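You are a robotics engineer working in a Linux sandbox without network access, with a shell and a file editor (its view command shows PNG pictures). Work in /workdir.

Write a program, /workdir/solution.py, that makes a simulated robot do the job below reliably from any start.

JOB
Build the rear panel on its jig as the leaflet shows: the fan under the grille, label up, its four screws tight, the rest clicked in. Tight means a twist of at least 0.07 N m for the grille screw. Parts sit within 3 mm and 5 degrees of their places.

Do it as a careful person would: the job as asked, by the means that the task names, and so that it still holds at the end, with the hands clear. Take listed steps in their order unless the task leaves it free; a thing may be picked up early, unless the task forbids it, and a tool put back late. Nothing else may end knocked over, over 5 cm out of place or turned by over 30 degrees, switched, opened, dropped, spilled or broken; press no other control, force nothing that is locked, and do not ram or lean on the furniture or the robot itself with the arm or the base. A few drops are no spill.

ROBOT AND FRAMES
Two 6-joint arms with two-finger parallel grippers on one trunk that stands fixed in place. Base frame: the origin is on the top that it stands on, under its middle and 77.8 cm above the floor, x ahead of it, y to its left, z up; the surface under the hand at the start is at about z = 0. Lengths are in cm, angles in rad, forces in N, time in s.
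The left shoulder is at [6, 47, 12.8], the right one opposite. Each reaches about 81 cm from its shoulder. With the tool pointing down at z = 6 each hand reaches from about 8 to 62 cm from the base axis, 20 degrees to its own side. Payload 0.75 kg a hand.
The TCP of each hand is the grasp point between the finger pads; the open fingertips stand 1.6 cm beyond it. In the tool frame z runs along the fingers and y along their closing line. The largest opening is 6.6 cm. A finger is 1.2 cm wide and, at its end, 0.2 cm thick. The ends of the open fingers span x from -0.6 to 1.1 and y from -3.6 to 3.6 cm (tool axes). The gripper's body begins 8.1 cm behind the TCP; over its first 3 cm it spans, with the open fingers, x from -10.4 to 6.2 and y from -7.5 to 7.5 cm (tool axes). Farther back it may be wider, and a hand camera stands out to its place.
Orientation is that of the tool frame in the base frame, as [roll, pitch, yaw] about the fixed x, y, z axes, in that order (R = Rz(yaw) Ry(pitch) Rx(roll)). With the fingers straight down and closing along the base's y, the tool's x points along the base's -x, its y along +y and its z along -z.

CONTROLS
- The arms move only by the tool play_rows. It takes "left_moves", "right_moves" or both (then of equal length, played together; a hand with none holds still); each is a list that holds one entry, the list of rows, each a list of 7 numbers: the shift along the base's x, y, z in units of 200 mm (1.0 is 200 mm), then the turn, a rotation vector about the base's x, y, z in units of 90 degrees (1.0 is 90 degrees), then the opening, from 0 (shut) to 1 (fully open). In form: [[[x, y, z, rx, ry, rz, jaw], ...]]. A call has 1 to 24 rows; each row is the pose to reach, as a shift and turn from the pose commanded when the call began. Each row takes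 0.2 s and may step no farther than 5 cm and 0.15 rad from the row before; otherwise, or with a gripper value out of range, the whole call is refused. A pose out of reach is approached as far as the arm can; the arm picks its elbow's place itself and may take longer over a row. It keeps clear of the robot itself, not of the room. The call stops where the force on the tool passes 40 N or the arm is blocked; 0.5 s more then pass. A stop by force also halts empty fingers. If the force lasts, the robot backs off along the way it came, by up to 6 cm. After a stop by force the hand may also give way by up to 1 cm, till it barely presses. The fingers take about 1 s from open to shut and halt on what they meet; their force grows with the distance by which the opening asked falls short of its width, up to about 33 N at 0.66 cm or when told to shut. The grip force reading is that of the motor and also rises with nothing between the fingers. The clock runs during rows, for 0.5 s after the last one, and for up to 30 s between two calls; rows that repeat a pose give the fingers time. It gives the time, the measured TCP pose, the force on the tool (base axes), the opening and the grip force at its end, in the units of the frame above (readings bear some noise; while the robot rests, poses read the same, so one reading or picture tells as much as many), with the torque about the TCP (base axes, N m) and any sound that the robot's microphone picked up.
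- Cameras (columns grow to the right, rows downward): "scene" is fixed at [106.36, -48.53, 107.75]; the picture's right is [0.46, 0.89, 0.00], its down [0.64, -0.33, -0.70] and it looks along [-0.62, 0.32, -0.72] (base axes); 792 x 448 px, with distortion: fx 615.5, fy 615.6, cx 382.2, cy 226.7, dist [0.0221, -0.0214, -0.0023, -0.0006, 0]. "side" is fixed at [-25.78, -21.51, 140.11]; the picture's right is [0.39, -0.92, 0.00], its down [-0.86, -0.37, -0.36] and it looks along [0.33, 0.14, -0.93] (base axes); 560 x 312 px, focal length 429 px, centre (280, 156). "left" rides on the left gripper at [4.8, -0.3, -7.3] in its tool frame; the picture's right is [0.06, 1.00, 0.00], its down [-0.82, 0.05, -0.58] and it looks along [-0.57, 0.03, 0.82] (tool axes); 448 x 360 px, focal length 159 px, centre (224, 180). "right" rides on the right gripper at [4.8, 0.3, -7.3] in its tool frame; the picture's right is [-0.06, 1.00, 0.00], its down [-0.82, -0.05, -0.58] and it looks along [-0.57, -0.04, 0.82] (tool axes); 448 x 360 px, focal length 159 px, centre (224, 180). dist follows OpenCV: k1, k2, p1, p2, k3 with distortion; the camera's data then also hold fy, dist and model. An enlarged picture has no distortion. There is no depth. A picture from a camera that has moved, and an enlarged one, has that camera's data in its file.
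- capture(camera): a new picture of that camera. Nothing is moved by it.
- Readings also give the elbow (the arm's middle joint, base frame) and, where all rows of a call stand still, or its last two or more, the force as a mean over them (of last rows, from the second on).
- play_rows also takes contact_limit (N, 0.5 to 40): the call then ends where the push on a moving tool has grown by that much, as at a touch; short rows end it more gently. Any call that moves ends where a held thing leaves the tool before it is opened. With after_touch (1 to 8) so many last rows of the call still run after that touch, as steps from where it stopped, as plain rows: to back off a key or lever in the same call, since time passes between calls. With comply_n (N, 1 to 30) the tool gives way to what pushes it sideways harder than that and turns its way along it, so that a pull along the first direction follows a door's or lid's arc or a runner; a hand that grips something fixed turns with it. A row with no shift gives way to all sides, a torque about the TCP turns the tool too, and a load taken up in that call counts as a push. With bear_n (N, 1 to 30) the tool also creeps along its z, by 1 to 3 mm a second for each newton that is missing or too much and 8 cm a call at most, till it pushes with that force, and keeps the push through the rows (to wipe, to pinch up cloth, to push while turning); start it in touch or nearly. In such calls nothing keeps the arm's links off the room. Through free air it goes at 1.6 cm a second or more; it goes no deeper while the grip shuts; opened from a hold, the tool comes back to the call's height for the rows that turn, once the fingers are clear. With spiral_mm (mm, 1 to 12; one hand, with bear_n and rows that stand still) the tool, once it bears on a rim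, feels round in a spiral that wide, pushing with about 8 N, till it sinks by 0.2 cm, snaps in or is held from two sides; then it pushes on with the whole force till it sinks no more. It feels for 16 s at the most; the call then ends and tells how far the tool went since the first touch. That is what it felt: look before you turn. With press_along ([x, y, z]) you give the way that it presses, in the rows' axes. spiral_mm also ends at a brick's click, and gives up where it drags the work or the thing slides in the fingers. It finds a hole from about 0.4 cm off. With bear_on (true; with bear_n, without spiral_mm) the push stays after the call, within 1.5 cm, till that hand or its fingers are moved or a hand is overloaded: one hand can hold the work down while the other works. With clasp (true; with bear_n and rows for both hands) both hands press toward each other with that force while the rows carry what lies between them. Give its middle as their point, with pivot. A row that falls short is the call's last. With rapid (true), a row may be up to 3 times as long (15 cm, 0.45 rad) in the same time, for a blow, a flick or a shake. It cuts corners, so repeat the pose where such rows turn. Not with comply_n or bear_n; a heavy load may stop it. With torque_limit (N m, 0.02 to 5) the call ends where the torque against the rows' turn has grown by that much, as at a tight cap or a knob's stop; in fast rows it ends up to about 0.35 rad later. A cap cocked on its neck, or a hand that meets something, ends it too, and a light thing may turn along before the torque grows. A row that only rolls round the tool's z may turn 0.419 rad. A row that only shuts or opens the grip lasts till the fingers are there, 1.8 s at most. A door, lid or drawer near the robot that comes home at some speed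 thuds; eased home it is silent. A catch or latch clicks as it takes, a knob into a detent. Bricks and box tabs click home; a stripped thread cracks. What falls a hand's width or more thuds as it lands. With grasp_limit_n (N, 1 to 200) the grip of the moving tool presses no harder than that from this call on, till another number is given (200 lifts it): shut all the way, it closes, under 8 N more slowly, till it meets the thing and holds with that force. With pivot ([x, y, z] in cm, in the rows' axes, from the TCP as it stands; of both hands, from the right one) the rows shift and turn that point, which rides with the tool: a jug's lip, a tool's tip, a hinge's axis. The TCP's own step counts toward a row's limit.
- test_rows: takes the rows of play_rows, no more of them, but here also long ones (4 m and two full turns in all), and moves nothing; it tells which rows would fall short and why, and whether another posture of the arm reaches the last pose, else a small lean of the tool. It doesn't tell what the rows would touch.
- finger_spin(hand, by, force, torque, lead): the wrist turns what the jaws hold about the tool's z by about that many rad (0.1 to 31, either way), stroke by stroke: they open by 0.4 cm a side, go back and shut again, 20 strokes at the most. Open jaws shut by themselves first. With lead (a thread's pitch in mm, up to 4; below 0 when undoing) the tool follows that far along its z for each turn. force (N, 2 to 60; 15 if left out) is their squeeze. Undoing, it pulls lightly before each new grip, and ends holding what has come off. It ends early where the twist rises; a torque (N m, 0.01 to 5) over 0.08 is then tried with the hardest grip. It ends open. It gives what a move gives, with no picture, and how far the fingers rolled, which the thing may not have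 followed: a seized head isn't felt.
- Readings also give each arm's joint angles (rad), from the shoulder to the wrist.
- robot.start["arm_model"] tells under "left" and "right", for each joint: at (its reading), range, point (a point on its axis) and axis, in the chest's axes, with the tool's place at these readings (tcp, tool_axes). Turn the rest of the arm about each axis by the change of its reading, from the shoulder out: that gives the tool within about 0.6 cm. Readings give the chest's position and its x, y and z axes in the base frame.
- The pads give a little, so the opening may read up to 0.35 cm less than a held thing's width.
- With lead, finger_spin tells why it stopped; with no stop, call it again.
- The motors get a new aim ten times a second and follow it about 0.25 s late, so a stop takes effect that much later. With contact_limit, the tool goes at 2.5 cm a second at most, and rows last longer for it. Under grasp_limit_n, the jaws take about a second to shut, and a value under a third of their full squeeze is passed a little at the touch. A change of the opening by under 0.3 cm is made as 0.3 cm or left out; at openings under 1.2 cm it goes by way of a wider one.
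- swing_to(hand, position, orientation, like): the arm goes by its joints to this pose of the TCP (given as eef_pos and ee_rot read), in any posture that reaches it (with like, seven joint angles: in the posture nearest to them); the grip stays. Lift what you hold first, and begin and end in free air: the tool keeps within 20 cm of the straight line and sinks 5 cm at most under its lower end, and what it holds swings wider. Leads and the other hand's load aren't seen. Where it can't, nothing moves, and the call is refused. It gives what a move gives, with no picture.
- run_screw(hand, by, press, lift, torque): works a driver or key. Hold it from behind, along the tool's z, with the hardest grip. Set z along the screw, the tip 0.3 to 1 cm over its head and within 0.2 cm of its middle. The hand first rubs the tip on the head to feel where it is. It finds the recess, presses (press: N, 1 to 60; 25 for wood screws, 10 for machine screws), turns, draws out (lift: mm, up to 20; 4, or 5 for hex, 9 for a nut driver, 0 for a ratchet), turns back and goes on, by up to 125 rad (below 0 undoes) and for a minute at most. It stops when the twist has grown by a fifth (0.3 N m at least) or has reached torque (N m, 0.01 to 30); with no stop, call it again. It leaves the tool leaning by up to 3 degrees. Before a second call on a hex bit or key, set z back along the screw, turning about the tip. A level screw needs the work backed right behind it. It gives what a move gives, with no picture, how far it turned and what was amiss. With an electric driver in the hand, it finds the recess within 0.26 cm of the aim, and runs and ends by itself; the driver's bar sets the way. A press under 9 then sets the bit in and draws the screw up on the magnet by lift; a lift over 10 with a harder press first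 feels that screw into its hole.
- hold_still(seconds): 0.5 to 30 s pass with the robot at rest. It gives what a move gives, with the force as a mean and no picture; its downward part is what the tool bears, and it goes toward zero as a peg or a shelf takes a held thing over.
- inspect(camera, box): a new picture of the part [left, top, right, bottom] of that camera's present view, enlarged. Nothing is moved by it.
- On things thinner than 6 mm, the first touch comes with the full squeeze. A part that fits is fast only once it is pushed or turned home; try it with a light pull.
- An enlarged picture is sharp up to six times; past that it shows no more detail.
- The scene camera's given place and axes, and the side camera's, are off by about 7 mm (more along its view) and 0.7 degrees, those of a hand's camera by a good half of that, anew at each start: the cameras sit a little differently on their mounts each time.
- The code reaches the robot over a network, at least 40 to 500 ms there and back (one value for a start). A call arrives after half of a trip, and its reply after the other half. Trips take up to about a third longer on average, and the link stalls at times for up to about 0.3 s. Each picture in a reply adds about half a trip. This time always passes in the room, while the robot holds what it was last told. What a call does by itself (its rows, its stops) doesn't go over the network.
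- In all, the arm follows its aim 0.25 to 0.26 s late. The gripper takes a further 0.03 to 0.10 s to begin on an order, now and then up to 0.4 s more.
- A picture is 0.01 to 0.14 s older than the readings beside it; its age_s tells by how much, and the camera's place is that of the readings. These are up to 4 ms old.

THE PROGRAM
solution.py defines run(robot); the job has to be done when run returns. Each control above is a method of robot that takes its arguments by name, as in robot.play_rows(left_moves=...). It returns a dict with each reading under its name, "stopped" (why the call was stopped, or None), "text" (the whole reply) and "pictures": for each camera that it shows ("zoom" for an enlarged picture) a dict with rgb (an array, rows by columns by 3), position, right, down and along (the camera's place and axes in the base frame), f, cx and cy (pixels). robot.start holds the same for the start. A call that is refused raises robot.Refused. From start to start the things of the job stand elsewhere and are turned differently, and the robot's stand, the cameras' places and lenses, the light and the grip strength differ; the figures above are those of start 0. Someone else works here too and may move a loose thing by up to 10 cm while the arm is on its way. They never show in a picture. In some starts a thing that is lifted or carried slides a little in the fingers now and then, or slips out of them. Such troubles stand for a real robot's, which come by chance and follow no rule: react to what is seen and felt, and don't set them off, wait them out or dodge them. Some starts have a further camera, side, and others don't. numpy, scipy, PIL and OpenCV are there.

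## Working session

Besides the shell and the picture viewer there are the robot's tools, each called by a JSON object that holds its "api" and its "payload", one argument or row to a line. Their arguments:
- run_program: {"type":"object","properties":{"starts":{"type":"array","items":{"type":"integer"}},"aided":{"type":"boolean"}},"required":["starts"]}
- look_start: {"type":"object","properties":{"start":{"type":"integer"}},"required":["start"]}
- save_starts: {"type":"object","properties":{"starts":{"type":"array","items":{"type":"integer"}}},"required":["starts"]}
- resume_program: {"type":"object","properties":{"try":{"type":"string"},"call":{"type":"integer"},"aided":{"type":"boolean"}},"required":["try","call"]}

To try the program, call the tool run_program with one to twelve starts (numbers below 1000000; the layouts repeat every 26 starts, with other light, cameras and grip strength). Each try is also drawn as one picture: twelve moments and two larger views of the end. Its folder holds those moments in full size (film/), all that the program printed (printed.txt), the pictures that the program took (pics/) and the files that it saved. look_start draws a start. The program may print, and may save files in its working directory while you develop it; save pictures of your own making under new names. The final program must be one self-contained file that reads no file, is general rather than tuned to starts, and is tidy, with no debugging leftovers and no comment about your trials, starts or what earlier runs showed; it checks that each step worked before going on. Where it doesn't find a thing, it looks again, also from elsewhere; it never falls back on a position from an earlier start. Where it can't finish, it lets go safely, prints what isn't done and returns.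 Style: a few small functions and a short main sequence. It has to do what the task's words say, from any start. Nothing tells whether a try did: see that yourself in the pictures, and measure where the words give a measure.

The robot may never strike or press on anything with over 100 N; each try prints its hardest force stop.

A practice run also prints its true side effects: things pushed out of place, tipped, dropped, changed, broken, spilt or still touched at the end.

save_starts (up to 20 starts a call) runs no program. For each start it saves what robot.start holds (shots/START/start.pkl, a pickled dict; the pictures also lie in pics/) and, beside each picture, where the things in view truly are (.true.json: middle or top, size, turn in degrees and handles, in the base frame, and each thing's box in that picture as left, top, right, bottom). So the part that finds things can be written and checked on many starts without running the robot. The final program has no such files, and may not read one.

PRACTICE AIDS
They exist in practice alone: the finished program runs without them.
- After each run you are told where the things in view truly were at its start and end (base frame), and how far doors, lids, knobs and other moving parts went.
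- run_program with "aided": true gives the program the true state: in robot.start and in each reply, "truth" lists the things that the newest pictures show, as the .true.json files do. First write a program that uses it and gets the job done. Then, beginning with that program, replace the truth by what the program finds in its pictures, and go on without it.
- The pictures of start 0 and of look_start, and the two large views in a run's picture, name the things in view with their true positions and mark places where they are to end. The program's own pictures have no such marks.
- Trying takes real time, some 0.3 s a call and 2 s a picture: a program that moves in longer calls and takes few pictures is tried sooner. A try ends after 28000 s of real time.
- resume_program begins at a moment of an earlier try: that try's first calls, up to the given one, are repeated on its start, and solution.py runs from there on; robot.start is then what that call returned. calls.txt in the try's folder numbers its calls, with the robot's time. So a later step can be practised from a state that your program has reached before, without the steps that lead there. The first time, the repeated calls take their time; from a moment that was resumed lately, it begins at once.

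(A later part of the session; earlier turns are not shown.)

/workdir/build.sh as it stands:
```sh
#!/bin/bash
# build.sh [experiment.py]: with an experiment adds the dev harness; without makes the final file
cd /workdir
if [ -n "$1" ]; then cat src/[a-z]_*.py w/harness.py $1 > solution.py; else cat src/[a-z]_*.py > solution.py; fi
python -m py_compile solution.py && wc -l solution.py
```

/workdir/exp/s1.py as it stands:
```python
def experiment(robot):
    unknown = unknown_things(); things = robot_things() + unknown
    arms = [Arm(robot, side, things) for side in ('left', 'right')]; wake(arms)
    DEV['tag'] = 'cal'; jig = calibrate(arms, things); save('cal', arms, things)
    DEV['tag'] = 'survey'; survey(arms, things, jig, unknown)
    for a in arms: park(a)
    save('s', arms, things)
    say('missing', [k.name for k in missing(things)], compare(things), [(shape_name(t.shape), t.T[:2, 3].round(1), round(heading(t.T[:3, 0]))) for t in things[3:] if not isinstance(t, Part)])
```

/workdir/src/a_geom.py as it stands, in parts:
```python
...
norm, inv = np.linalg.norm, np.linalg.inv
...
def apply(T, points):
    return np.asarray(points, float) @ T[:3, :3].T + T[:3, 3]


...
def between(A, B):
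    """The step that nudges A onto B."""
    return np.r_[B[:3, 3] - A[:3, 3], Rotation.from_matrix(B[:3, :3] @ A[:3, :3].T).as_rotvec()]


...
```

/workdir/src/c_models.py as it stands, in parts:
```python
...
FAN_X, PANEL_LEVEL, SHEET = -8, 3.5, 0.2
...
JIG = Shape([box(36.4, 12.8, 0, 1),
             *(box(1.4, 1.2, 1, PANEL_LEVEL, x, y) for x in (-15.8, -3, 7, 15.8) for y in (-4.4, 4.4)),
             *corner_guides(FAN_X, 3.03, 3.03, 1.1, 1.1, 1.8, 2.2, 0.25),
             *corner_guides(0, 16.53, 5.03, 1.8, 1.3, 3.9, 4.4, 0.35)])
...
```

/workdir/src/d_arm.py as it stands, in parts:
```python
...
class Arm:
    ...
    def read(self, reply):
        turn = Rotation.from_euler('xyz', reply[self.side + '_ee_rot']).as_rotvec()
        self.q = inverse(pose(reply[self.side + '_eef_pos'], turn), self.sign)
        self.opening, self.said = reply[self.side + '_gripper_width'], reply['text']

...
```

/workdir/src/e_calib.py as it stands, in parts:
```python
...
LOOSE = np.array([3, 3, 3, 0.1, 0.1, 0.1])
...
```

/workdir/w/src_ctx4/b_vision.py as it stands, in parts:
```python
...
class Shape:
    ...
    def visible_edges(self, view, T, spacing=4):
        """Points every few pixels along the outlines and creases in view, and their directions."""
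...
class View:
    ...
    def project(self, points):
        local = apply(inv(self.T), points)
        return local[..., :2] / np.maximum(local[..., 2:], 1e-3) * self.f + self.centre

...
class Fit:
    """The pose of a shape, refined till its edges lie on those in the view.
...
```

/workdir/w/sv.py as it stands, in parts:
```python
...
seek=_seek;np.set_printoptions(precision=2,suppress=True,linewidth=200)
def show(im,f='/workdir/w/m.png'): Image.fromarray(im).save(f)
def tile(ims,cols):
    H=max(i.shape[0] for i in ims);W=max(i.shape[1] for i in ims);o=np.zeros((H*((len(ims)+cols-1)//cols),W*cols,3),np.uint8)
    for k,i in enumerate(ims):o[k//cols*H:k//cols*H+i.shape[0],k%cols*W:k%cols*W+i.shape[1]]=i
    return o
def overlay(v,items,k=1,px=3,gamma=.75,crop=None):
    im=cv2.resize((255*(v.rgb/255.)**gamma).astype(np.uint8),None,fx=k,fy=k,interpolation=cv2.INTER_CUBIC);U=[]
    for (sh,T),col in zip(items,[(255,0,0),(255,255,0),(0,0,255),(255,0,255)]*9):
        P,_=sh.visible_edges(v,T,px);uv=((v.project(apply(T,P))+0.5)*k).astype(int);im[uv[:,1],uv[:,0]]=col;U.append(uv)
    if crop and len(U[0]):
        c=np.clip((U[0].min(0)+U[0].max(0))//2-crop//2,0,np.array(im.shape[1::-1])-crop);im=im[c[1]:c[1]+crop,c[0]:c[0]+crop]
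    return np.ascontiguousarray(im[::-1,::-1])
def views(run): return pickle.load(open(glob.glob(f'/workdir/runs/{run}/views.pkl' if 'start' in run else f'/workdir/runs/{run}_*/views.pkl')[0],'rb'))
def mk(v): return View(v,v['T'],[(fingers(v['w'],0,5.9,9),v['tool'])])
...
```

View /workdir/w/m.png

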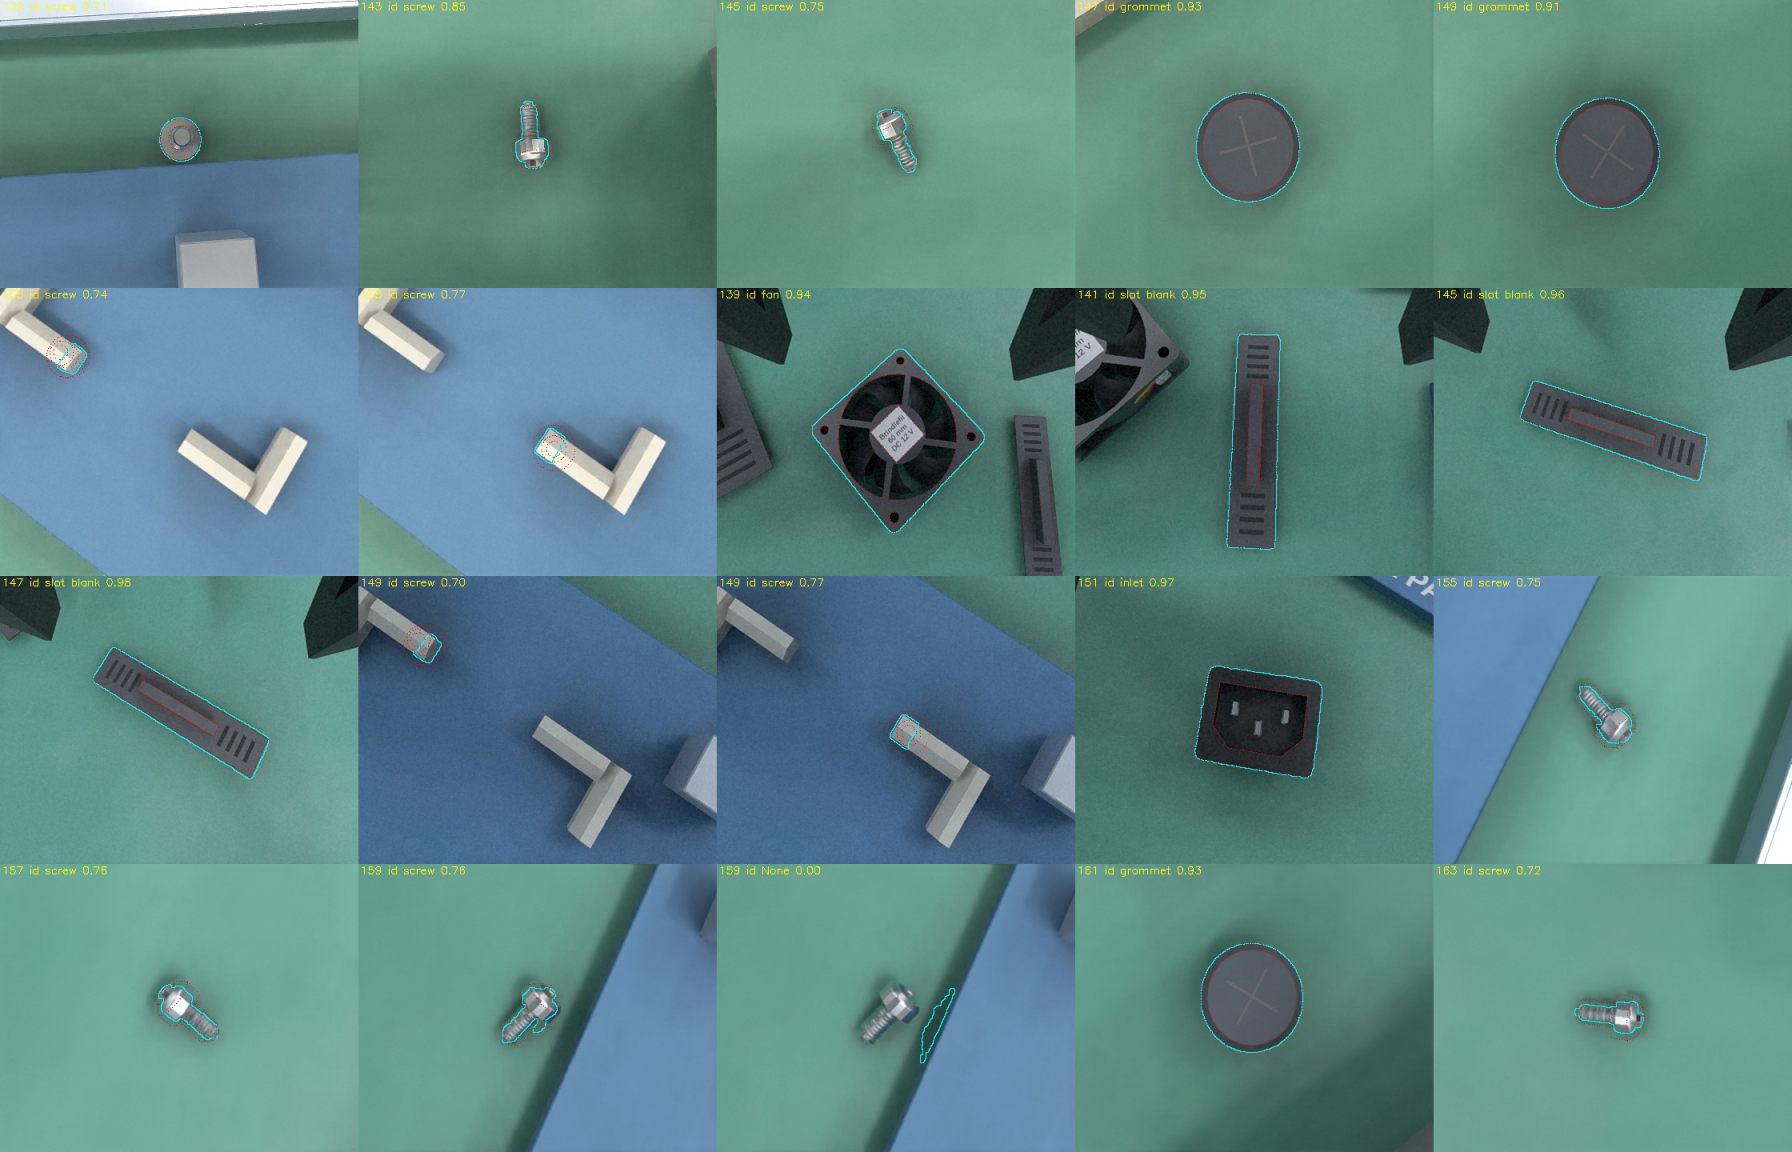

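```bash
cd /workdir && cat > w/t.py <<'E'
exec(open('/workdir/w/sv.py').read())
V=views('053_start0'); st=pickle.load(open('/workdir/runs/053_start0/ck_s.pkl','rb'))
J=next(t['T'] for t in st['things'] if t['shape']=='JIG'); print(J)
c=apply(J,(FAN_X,0,1)); ims=[]
for v in V:
    w=mk(v); u=w.project(c)
    if (u>60).all() and (u<(390,300)).all() and norm(w.T[:3,3]-c)<24 and len(ims)<4 and v['tag']=='cal' and v['call']>20:
        print(v['call'],v['f']); k=4
        im=cv2.resize(w.rgb,None,fx=k,fy=k,interpolation=cv2.INTER_CUBIC)
        f=Fit(w,JIG,J,LOOSE,(10,7,5,4,3,2))
        P,_=JIG.visible_edges(w,f.T,1);uv=((w.project(apply(f.T,P))+.5)*k).astype(int);im[uv[:,1],uv[:,0]]=(255,0,0)
        a,b=(u*k).astype(int); ims.append(im[max(b-240,0):b+240,max(a-240,0):a+240])
show(tile(ims,4))
E
python w/t.py
```

```text
[[-0.    1.    0.   26.4 ]
 [-1.   -0.    0.   -1.91]
 [ 0.    0.    1.    0.  ]
 [ 0.    0.    0.    1.  ]]
21 158.9
23 158.9
28 158.9
43 158.9
```

View /workdir/w/m.png

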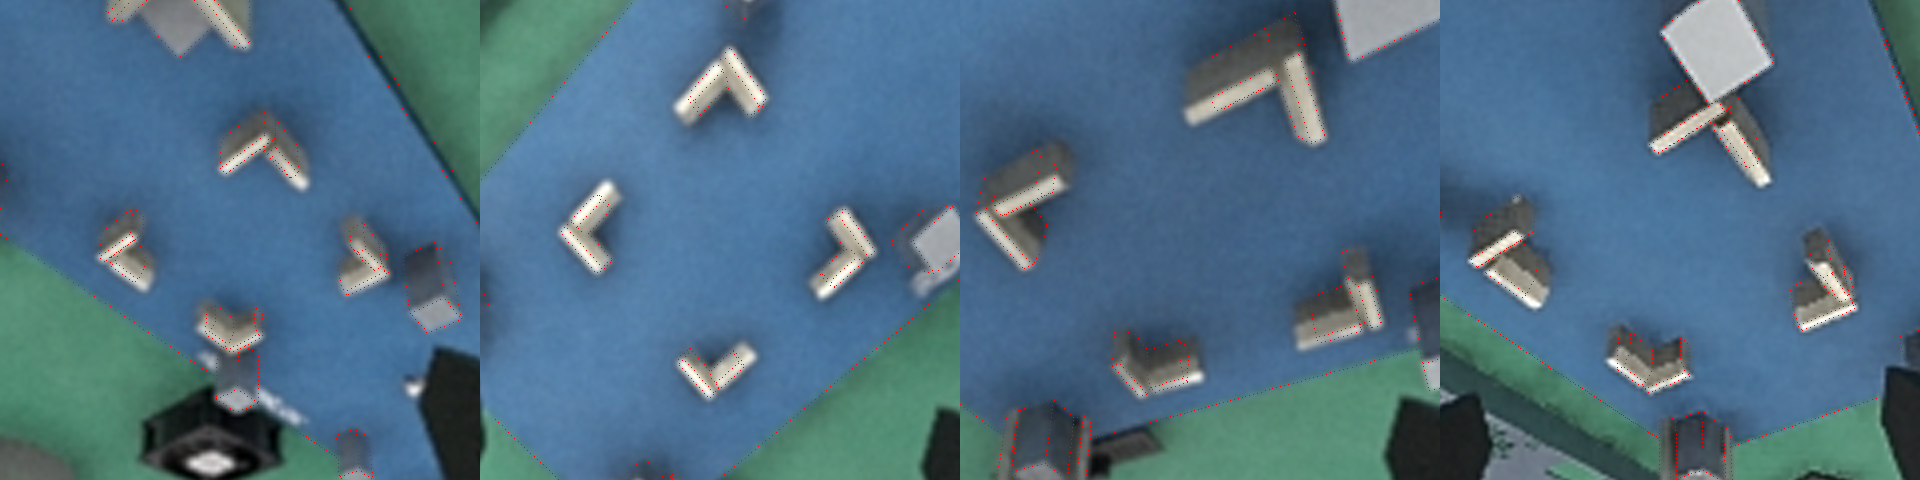

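```bash
cd /workdir && sed -i 's/corner_guides(FAN_X, 3.03, 3.03, 1.1, 1.1, 1.8, 2.2, 0.25)/corner_guides(FAN_X, 3.03, 3.03, 1.7, 1.1, 1.8, 2.2, 0.25)/' src/c_models.py && ./build.sh exp/s1.py && cat > w/t.py <<'E'
exec(open('/workdir/w/sv.py').read())
ims=[]
for run,calls in (('053_start0',(155,23,28)),('053_start18',(149,))):
  V=views(run); st=pickle.load(open(f'/workdir/runs/{run}/ck_s.pkl','rb'))
  J=next(t['T'] for t in st['things'] if t['shape']=='JIG')
  for v in V:
    if v['call'] in calls:
        w=mk(v); f=seek(w,JIG,J,(.1,.1,.05,.005,.005,.005)); print(f.share, between(J,f.T))
        ims.append(overlay(w,[(JIG,f.T)],2,1))
show(tile(ims,2))
E
python w/t.py
```

```text
1249 solution.py
0.8311605 [ 0.15  0.08 -0.02  0.   -0.    0.  ]
0.8586115 [ 0.16  0.09 -0.01 -0.    0.    0.  ]
0.91824484 [-0.02  0.01  0.   -0.    0.01  0.  ]
0.8785454 [-0.08 -0.01  0.01  0.    0.    0.  ]
```

View /workdir/w/m.png

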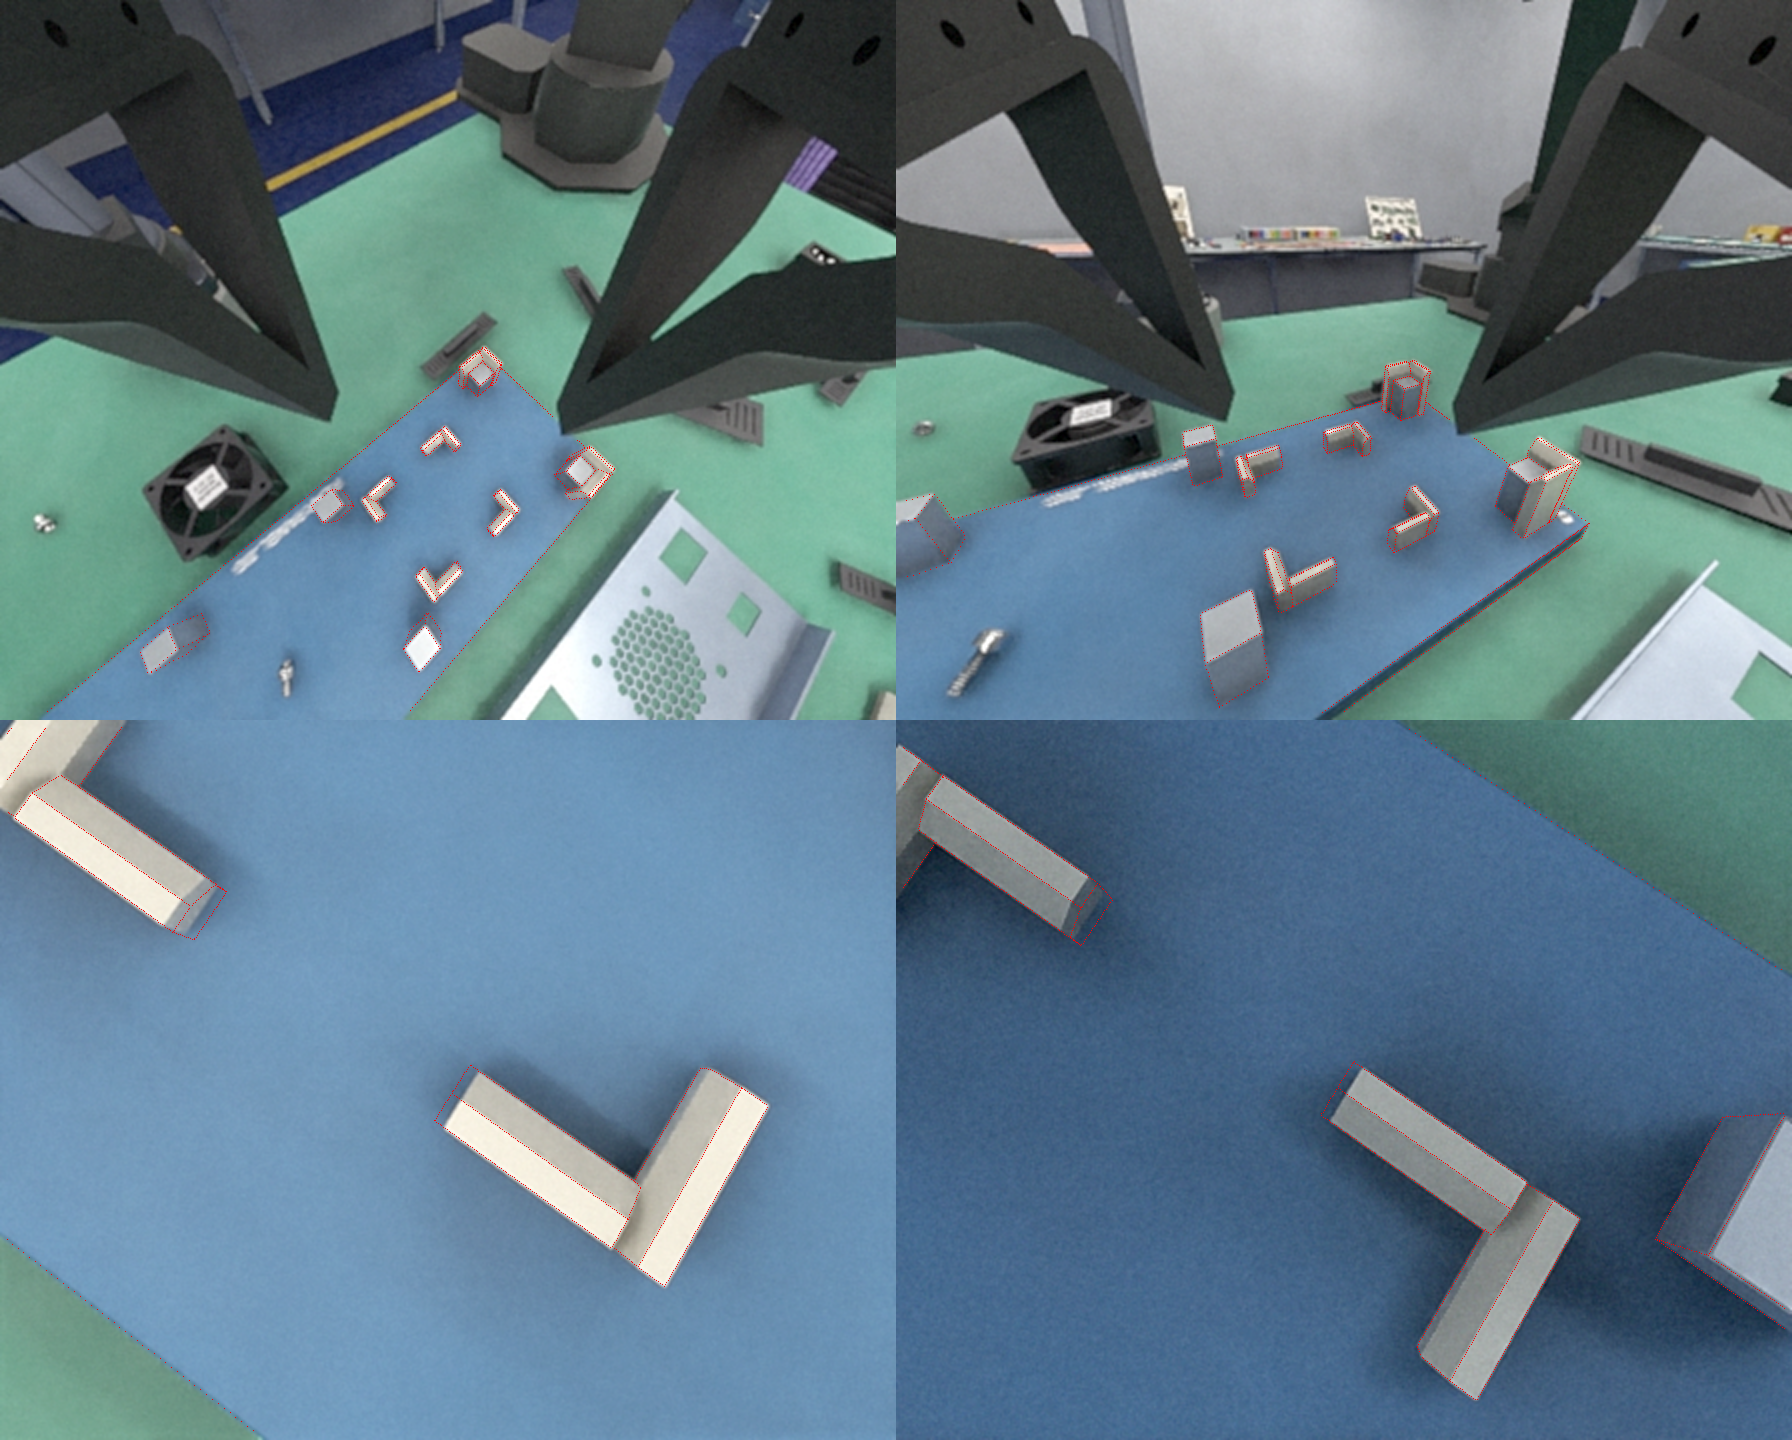

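```bash
cd /workdir && sed -i 's/3.03, 3.03, 1.7, 1.1/3.03, 3.03, 1.6, 1.1/' src/c_models.py && for e in 13 14 15 16 17 18; do echo "--- e$e"; cat exp/e$e.py; done; ls runs | tail -32 | tr '\n' ' '
```

```text
--- e13
def experiment(robot):
    arms, things, jig = restore(robot, '036', 'j'); L, R = arms
    panel, = of(things, PANELS); screw = of(things, SCREWS)[1]; arm = L
    screw.T = panel.T @ pose((*SCREW_HOLES[0], -.4))
    grip = pose((0, 0, .85)) @ DOWN @ pose(-TIP * (0, 0, 1))
    tools = screw.T @ SCREWS.twins @ grip; q = arm.joints(tools); g = arm.gaps(q, 1.8, .3, [screw])
    for a, b in zip(q, g): dlog(a, b)
    ok = np.flatnonzero(g > .03); best = ok[np.argmin(abs(q[ok, 5]))]; screw.T = screw.T @ SCREWS.twins[best]; say(q[best])
    arm.jaw = 2; arm.travel(raised(screw.T @ grip, 2.5))
    v = watch(arm, screw, 6); f = seek(v, PANEL, panel.T, (.15, .15, .05, .005, .005, .005), pose(screw.T[:3, 3]))
    screw.T = f.T @ inv(panel.T) @ screw.T; say(deg(between(panel.T, f.T)))
    draw(watch(arm, screw, 3), [(SCREW, screw.T)], 'above')
    arm.settle(raised(screw.T @ grip, 1), .05); arm.slide(screw.T @ grip, .2, learn=False); arm.settle(screw.T @ grip)
    say(deg(between(screw.T @ grip, arm.tool()))); draw(watch(arm, screw, 3), [(SCREW, screw.T)], 'down')
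    save('k', arms, things)
    for k in range(4):
        r = robot.finger_spin(hand='left', by=6.3, lead=0.8, torque=0.1); arm.read(r); say(said(r), r['time'], deg(between(screw.T @ grip, arm.tool())), arm.opening, r['left_moment'])
        draw(watch(arm, screw, 3), [(SCREW, screw.T)], 'spun'); say(truth('grille')[0])
--- e14
def experiment(robot):
    arms, things, jig = restore(robot, '043', 'm'); L, R = arms
    panel, = of(things, PANELS); screw = of(things, SCREWS)[1]; arm = L
    T = arm.tool(); seat = screw.T @ pose(.6 * Z); e6 = np.eye(6)[5] * arm.sign
    def roll(to, step, **k):
        a = inverse(arm.aim, arm.sign); d = to - a[5] * arm.sign
        return arm.play([a + e6 * s for s in np.linspace(0, d, 2 + int(abs(d) / step))[1:]], **k)
    def yaw(): watch(arm, screw, 3); return [t[1] for t in truth('grille') if t[0][2] > 3]
    def series(a, n):
        M = []; lag = []
        for k in range(n): roll(a + .07 * (k + 1), .07); M.append(DEV['last']['left_moment'][2]); lag.append((inverse(arm.aim, arm.sign)[5] - arm.q[5]) * arm.sign)
        say(M, 'mean %.3f lag %.4f' % (np.mean(M), np.mean(lag)), arm.opening, (apply(arm.tool(), TIP * Z) - seat[:3, 3]), force(arm), yaw())
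    roll(0, .3); say(yaw()); series(0, 12)
    say([robot.hold_still(seconds=.5)['left_moment'][2] for k in range(6)])
    arm.grip(1.7); series(.84, 12)
    for z, x in ((-.08, 0), (-.2, 0), (-.1, .2)):
        arm.grip(1.7); roll(0, .4); t = arm.tool(); arm.settle(pose(seat[:3, 3] + z * Z) @ spin(Z, heading(-t[:3, 0])) @ DOWN @ pose(-TIP * Z - x * X), .04, TIP * Z); arm.grip(0)
        series(0, 12)
--- e15
def experiment(robot):
    arms, things, jig = restore(robot, '036', 'j'); L, R = arms
    panel, = of(things, PANELS); of(things, SCREWS)[1].T = panel.T @ pose((*SCREW_HOLES[0], -.4))
    for t in things:
        if isinstance(t, Part): dlog(t.kind.name, t.T[:3, 3], heading(t.T[:3, 0]))
    jobs = [(of(things, INLETS)[0], pose((-14, -2, .15 - 1.8)), 1.8), (of(things, PORT_BLANKS)[0], pose((2.2, -2.1, .15 - .58)), .58),
            (of(things, GROMMETS)[1], pose((4.4, 2.4, .15 - .7)), .7), (of(things, SLOT_BLANKS)[3], pose((SLOT_XS[0], 0, .15 - .58)) @ spin(Z, 90), .58)]
    for part, seat, depth in jobs:
        goal = panel.T @ seat
        while True:
            t0 = time.time(); arm, grip, start, target, final = plan(arms, part, raised(goal, .15)); say(part.kind.name, arm.side, final, tilt(start @ grip), tilt(target @ grip), '%.1f s' % (time.time() - t0))
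            part.T = start; pick(arm, part, grip); say('held', deg(between(inv(grip), arm.held)), arm.opening)
            if final: break
            arm.travel(raised(target, 2) @ inv(arm.held)); arm.slide(raised(target, -.1) @ inv(arm.held), .2, learn=False); let_go(arm); refit(arm, part); park(arm)
        target = raised(target, -.15)
        arm.travel(raised(target, depth + 2) @ inv(arm.held)); gauge(arm)
        v = arm.look(apply(target, depth * Z), 2 * part.shape.radius + 5); v.blockers.append((part.shape, part.T)); f = seek(v, PANEL, panel.T, (.1, .1, .03, .005, .005, .005), pose(target[:3, 3]))
        say('local', deg(between(target, f.T @ inv(panel.T) @ target))); target = f.T @ inv(panel.T) @ target
        hold_at(arm, raised(target, depth + .3), .04); say(deg(between(target, arm.tool() @ arm.held)))
        save('h' + part.kind.name[:2], arms, things, target=target)
        for d in (depth - .3, 0, -.5, -1, -1.5, -2, -2.5, -3):
            arm.slide(raised(target, d) @ inv(arm.held), .15, learn=False); say(d, deg(between(target, arm.tool() @ arm.held)), force(arm), said(DEV['last'])); part.T = arm.tool() @ arm.held
            if 'click' in arm.said: break
        draw(watch(arm, part), [(part.shape, part.T)], 'in')
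        arm.slide(arm.tool(), learn=False); let_go(arm); part.T = target; refit(arm, part); say(deg(between(target, part.T)), [t for t in DEV['truth'] if NAMES.get(t['name']) == part.kind.name and t.get('centre')[2] > 2])
        park(arm)
    save('n', arms, things)
--- e16
def experiment(robot):
    arms, things, jig = restore(robot, '036', 'h'); arm = next(a for a in arms if a.load); target = DEV['more']['target']; part = arm.load
    def state(tag): say(tag, DEV['last']['time'], deg(between(target, arm.tool() @ arm.held)), force(arm), said(DEV['last']))
    hold_at(arm, pose((.05, -.3, .3)) @ target); state('down')
    arm.play([inverse(arm.aim, arm.sign)] * 3, bear_n=6, spiral_mm=4, press_along=[0, 0, -1]); state('spiral')
    gauge(arm); say(deg(between(target, part.T)), truth('grille'))
    let_go(arm); draw(watch(arm, part), [], 'away'); say(truth('grille'))
--- e17
def experiment(robot):
    unknown = unknown_things(); things = robot_things() + unknown
    arms = wake(robot, things)
    arm = arms[1]
    arm.travel(sight((57, -2, 14), 10, 62, 40))
    v = arm.look(np.array((57, -2, 14)), 50)
    P = []
    for u, w in ((250, 200), (475, 200), (490, 333)):
        px = np.array((447 - u / 1.3, 359 - w / 1.3)); ray = v.T[:3, :3] @ np.r_[(px - v.centre) / v.f, 1]
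        P.append(v.T[:3, 3] + ray * (53 + 0.5 * 0 - v.T[0, 3]) / ray[0])
    for (u, w), size in zip(((250, 200), (470, 200), (475, 333), (400, 323)), (6, 6, 6, 8)):
        px = np.array((447 - u / 1.3, 359 - w / 1.3)); ray = v.T[:3, :3] @ np.r_[(px - v.centre) / v.f, 1]
        t = (51.5 + 0.5 * v.T[2, 3] - v.T[0, 3]) / (ray[0] - .5 * ray[2]); P.append(v.T[:3, 3] + ray * t)
    for p in P[3:]:
        for b in (0, 15, -15, 30):
            T = sight(p, b, 60, 17); q = arm.joints(T[None])
            if ((q > JOINT_LOW) & (q < JOINT_HIGH)).all(): break
        arm.things[:] = things[:3]
        arm.travel(T); snap(arm, 'z', p, 11)
--- e18
def experiment(robot):
    things = robot_things() + unknown_things()
    arms = [Arm(robot, side, things) for side in ('left', 'right')]; wake(arms)
    arm = arms[0]; R = []; rng = np.random.default_rng(1)
    for name, c, bs, at in (('post', (0, 0, 0), (-20, 110), (22, 22, 16)), ('foot', (6, 47, 0), (-125, 10), (18, 25, 16))):
        arm.travel(pose(at) @ DOWN); arm.resync(); n = 0
        while n < 110:
            B = pose(c) @ spin(Z, rng.uniform(*bs)); rs = np.linspace(24, 4, 24); z = rng.uniform(1.5, 6); jaw = rng.choice([.3, .5, 1])
            O = spin(Y, rng.uniform(-10, 45)) @ spin(X, rng.normal() * 20) @ spin(Z, rng.uniform(0, 360)) @ DOWN
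            Ts = np.array([B @ pose((r, 0, z)) @ O for r in rs]); q = inverse(Ts, -1)
            if not ((q[:8] > JOINT_LOW) & (q[:8] < JOINT_HIGH)).all() or abs(q[0, 5] - arm.q[5]) > 2.6: continue
            n += 1
            rows = [[*(between(arm.aim, T) / np.repeat([20, np.pi / 2], 3)).tolist(), float(jaw)] for T in Ts]
            try: t = extra(robot.test_rows(left_moves=[rows])['text'])
            except robot.Refused as e: t = 'refused ' + str(e)
            R.append((name, Ts, jaw, t))
    pickle.dump(R, open('post.pkl', 'wb'))
025_start0 026_start0 027_start0 028_start0 029_start0 030_start0 031_start0 032_start14 032_start4 032_start5 033_start0 034_start0 035_start0 036_start0 037_start0 038_start0 039_start0 040_start0 041_start0 042_start0 043_start0 044_start0 045_start0 046_start0 047_start0 048_start0 049_start0 050_start0 051_start0 052_start0 053_start0 053_start18 
```

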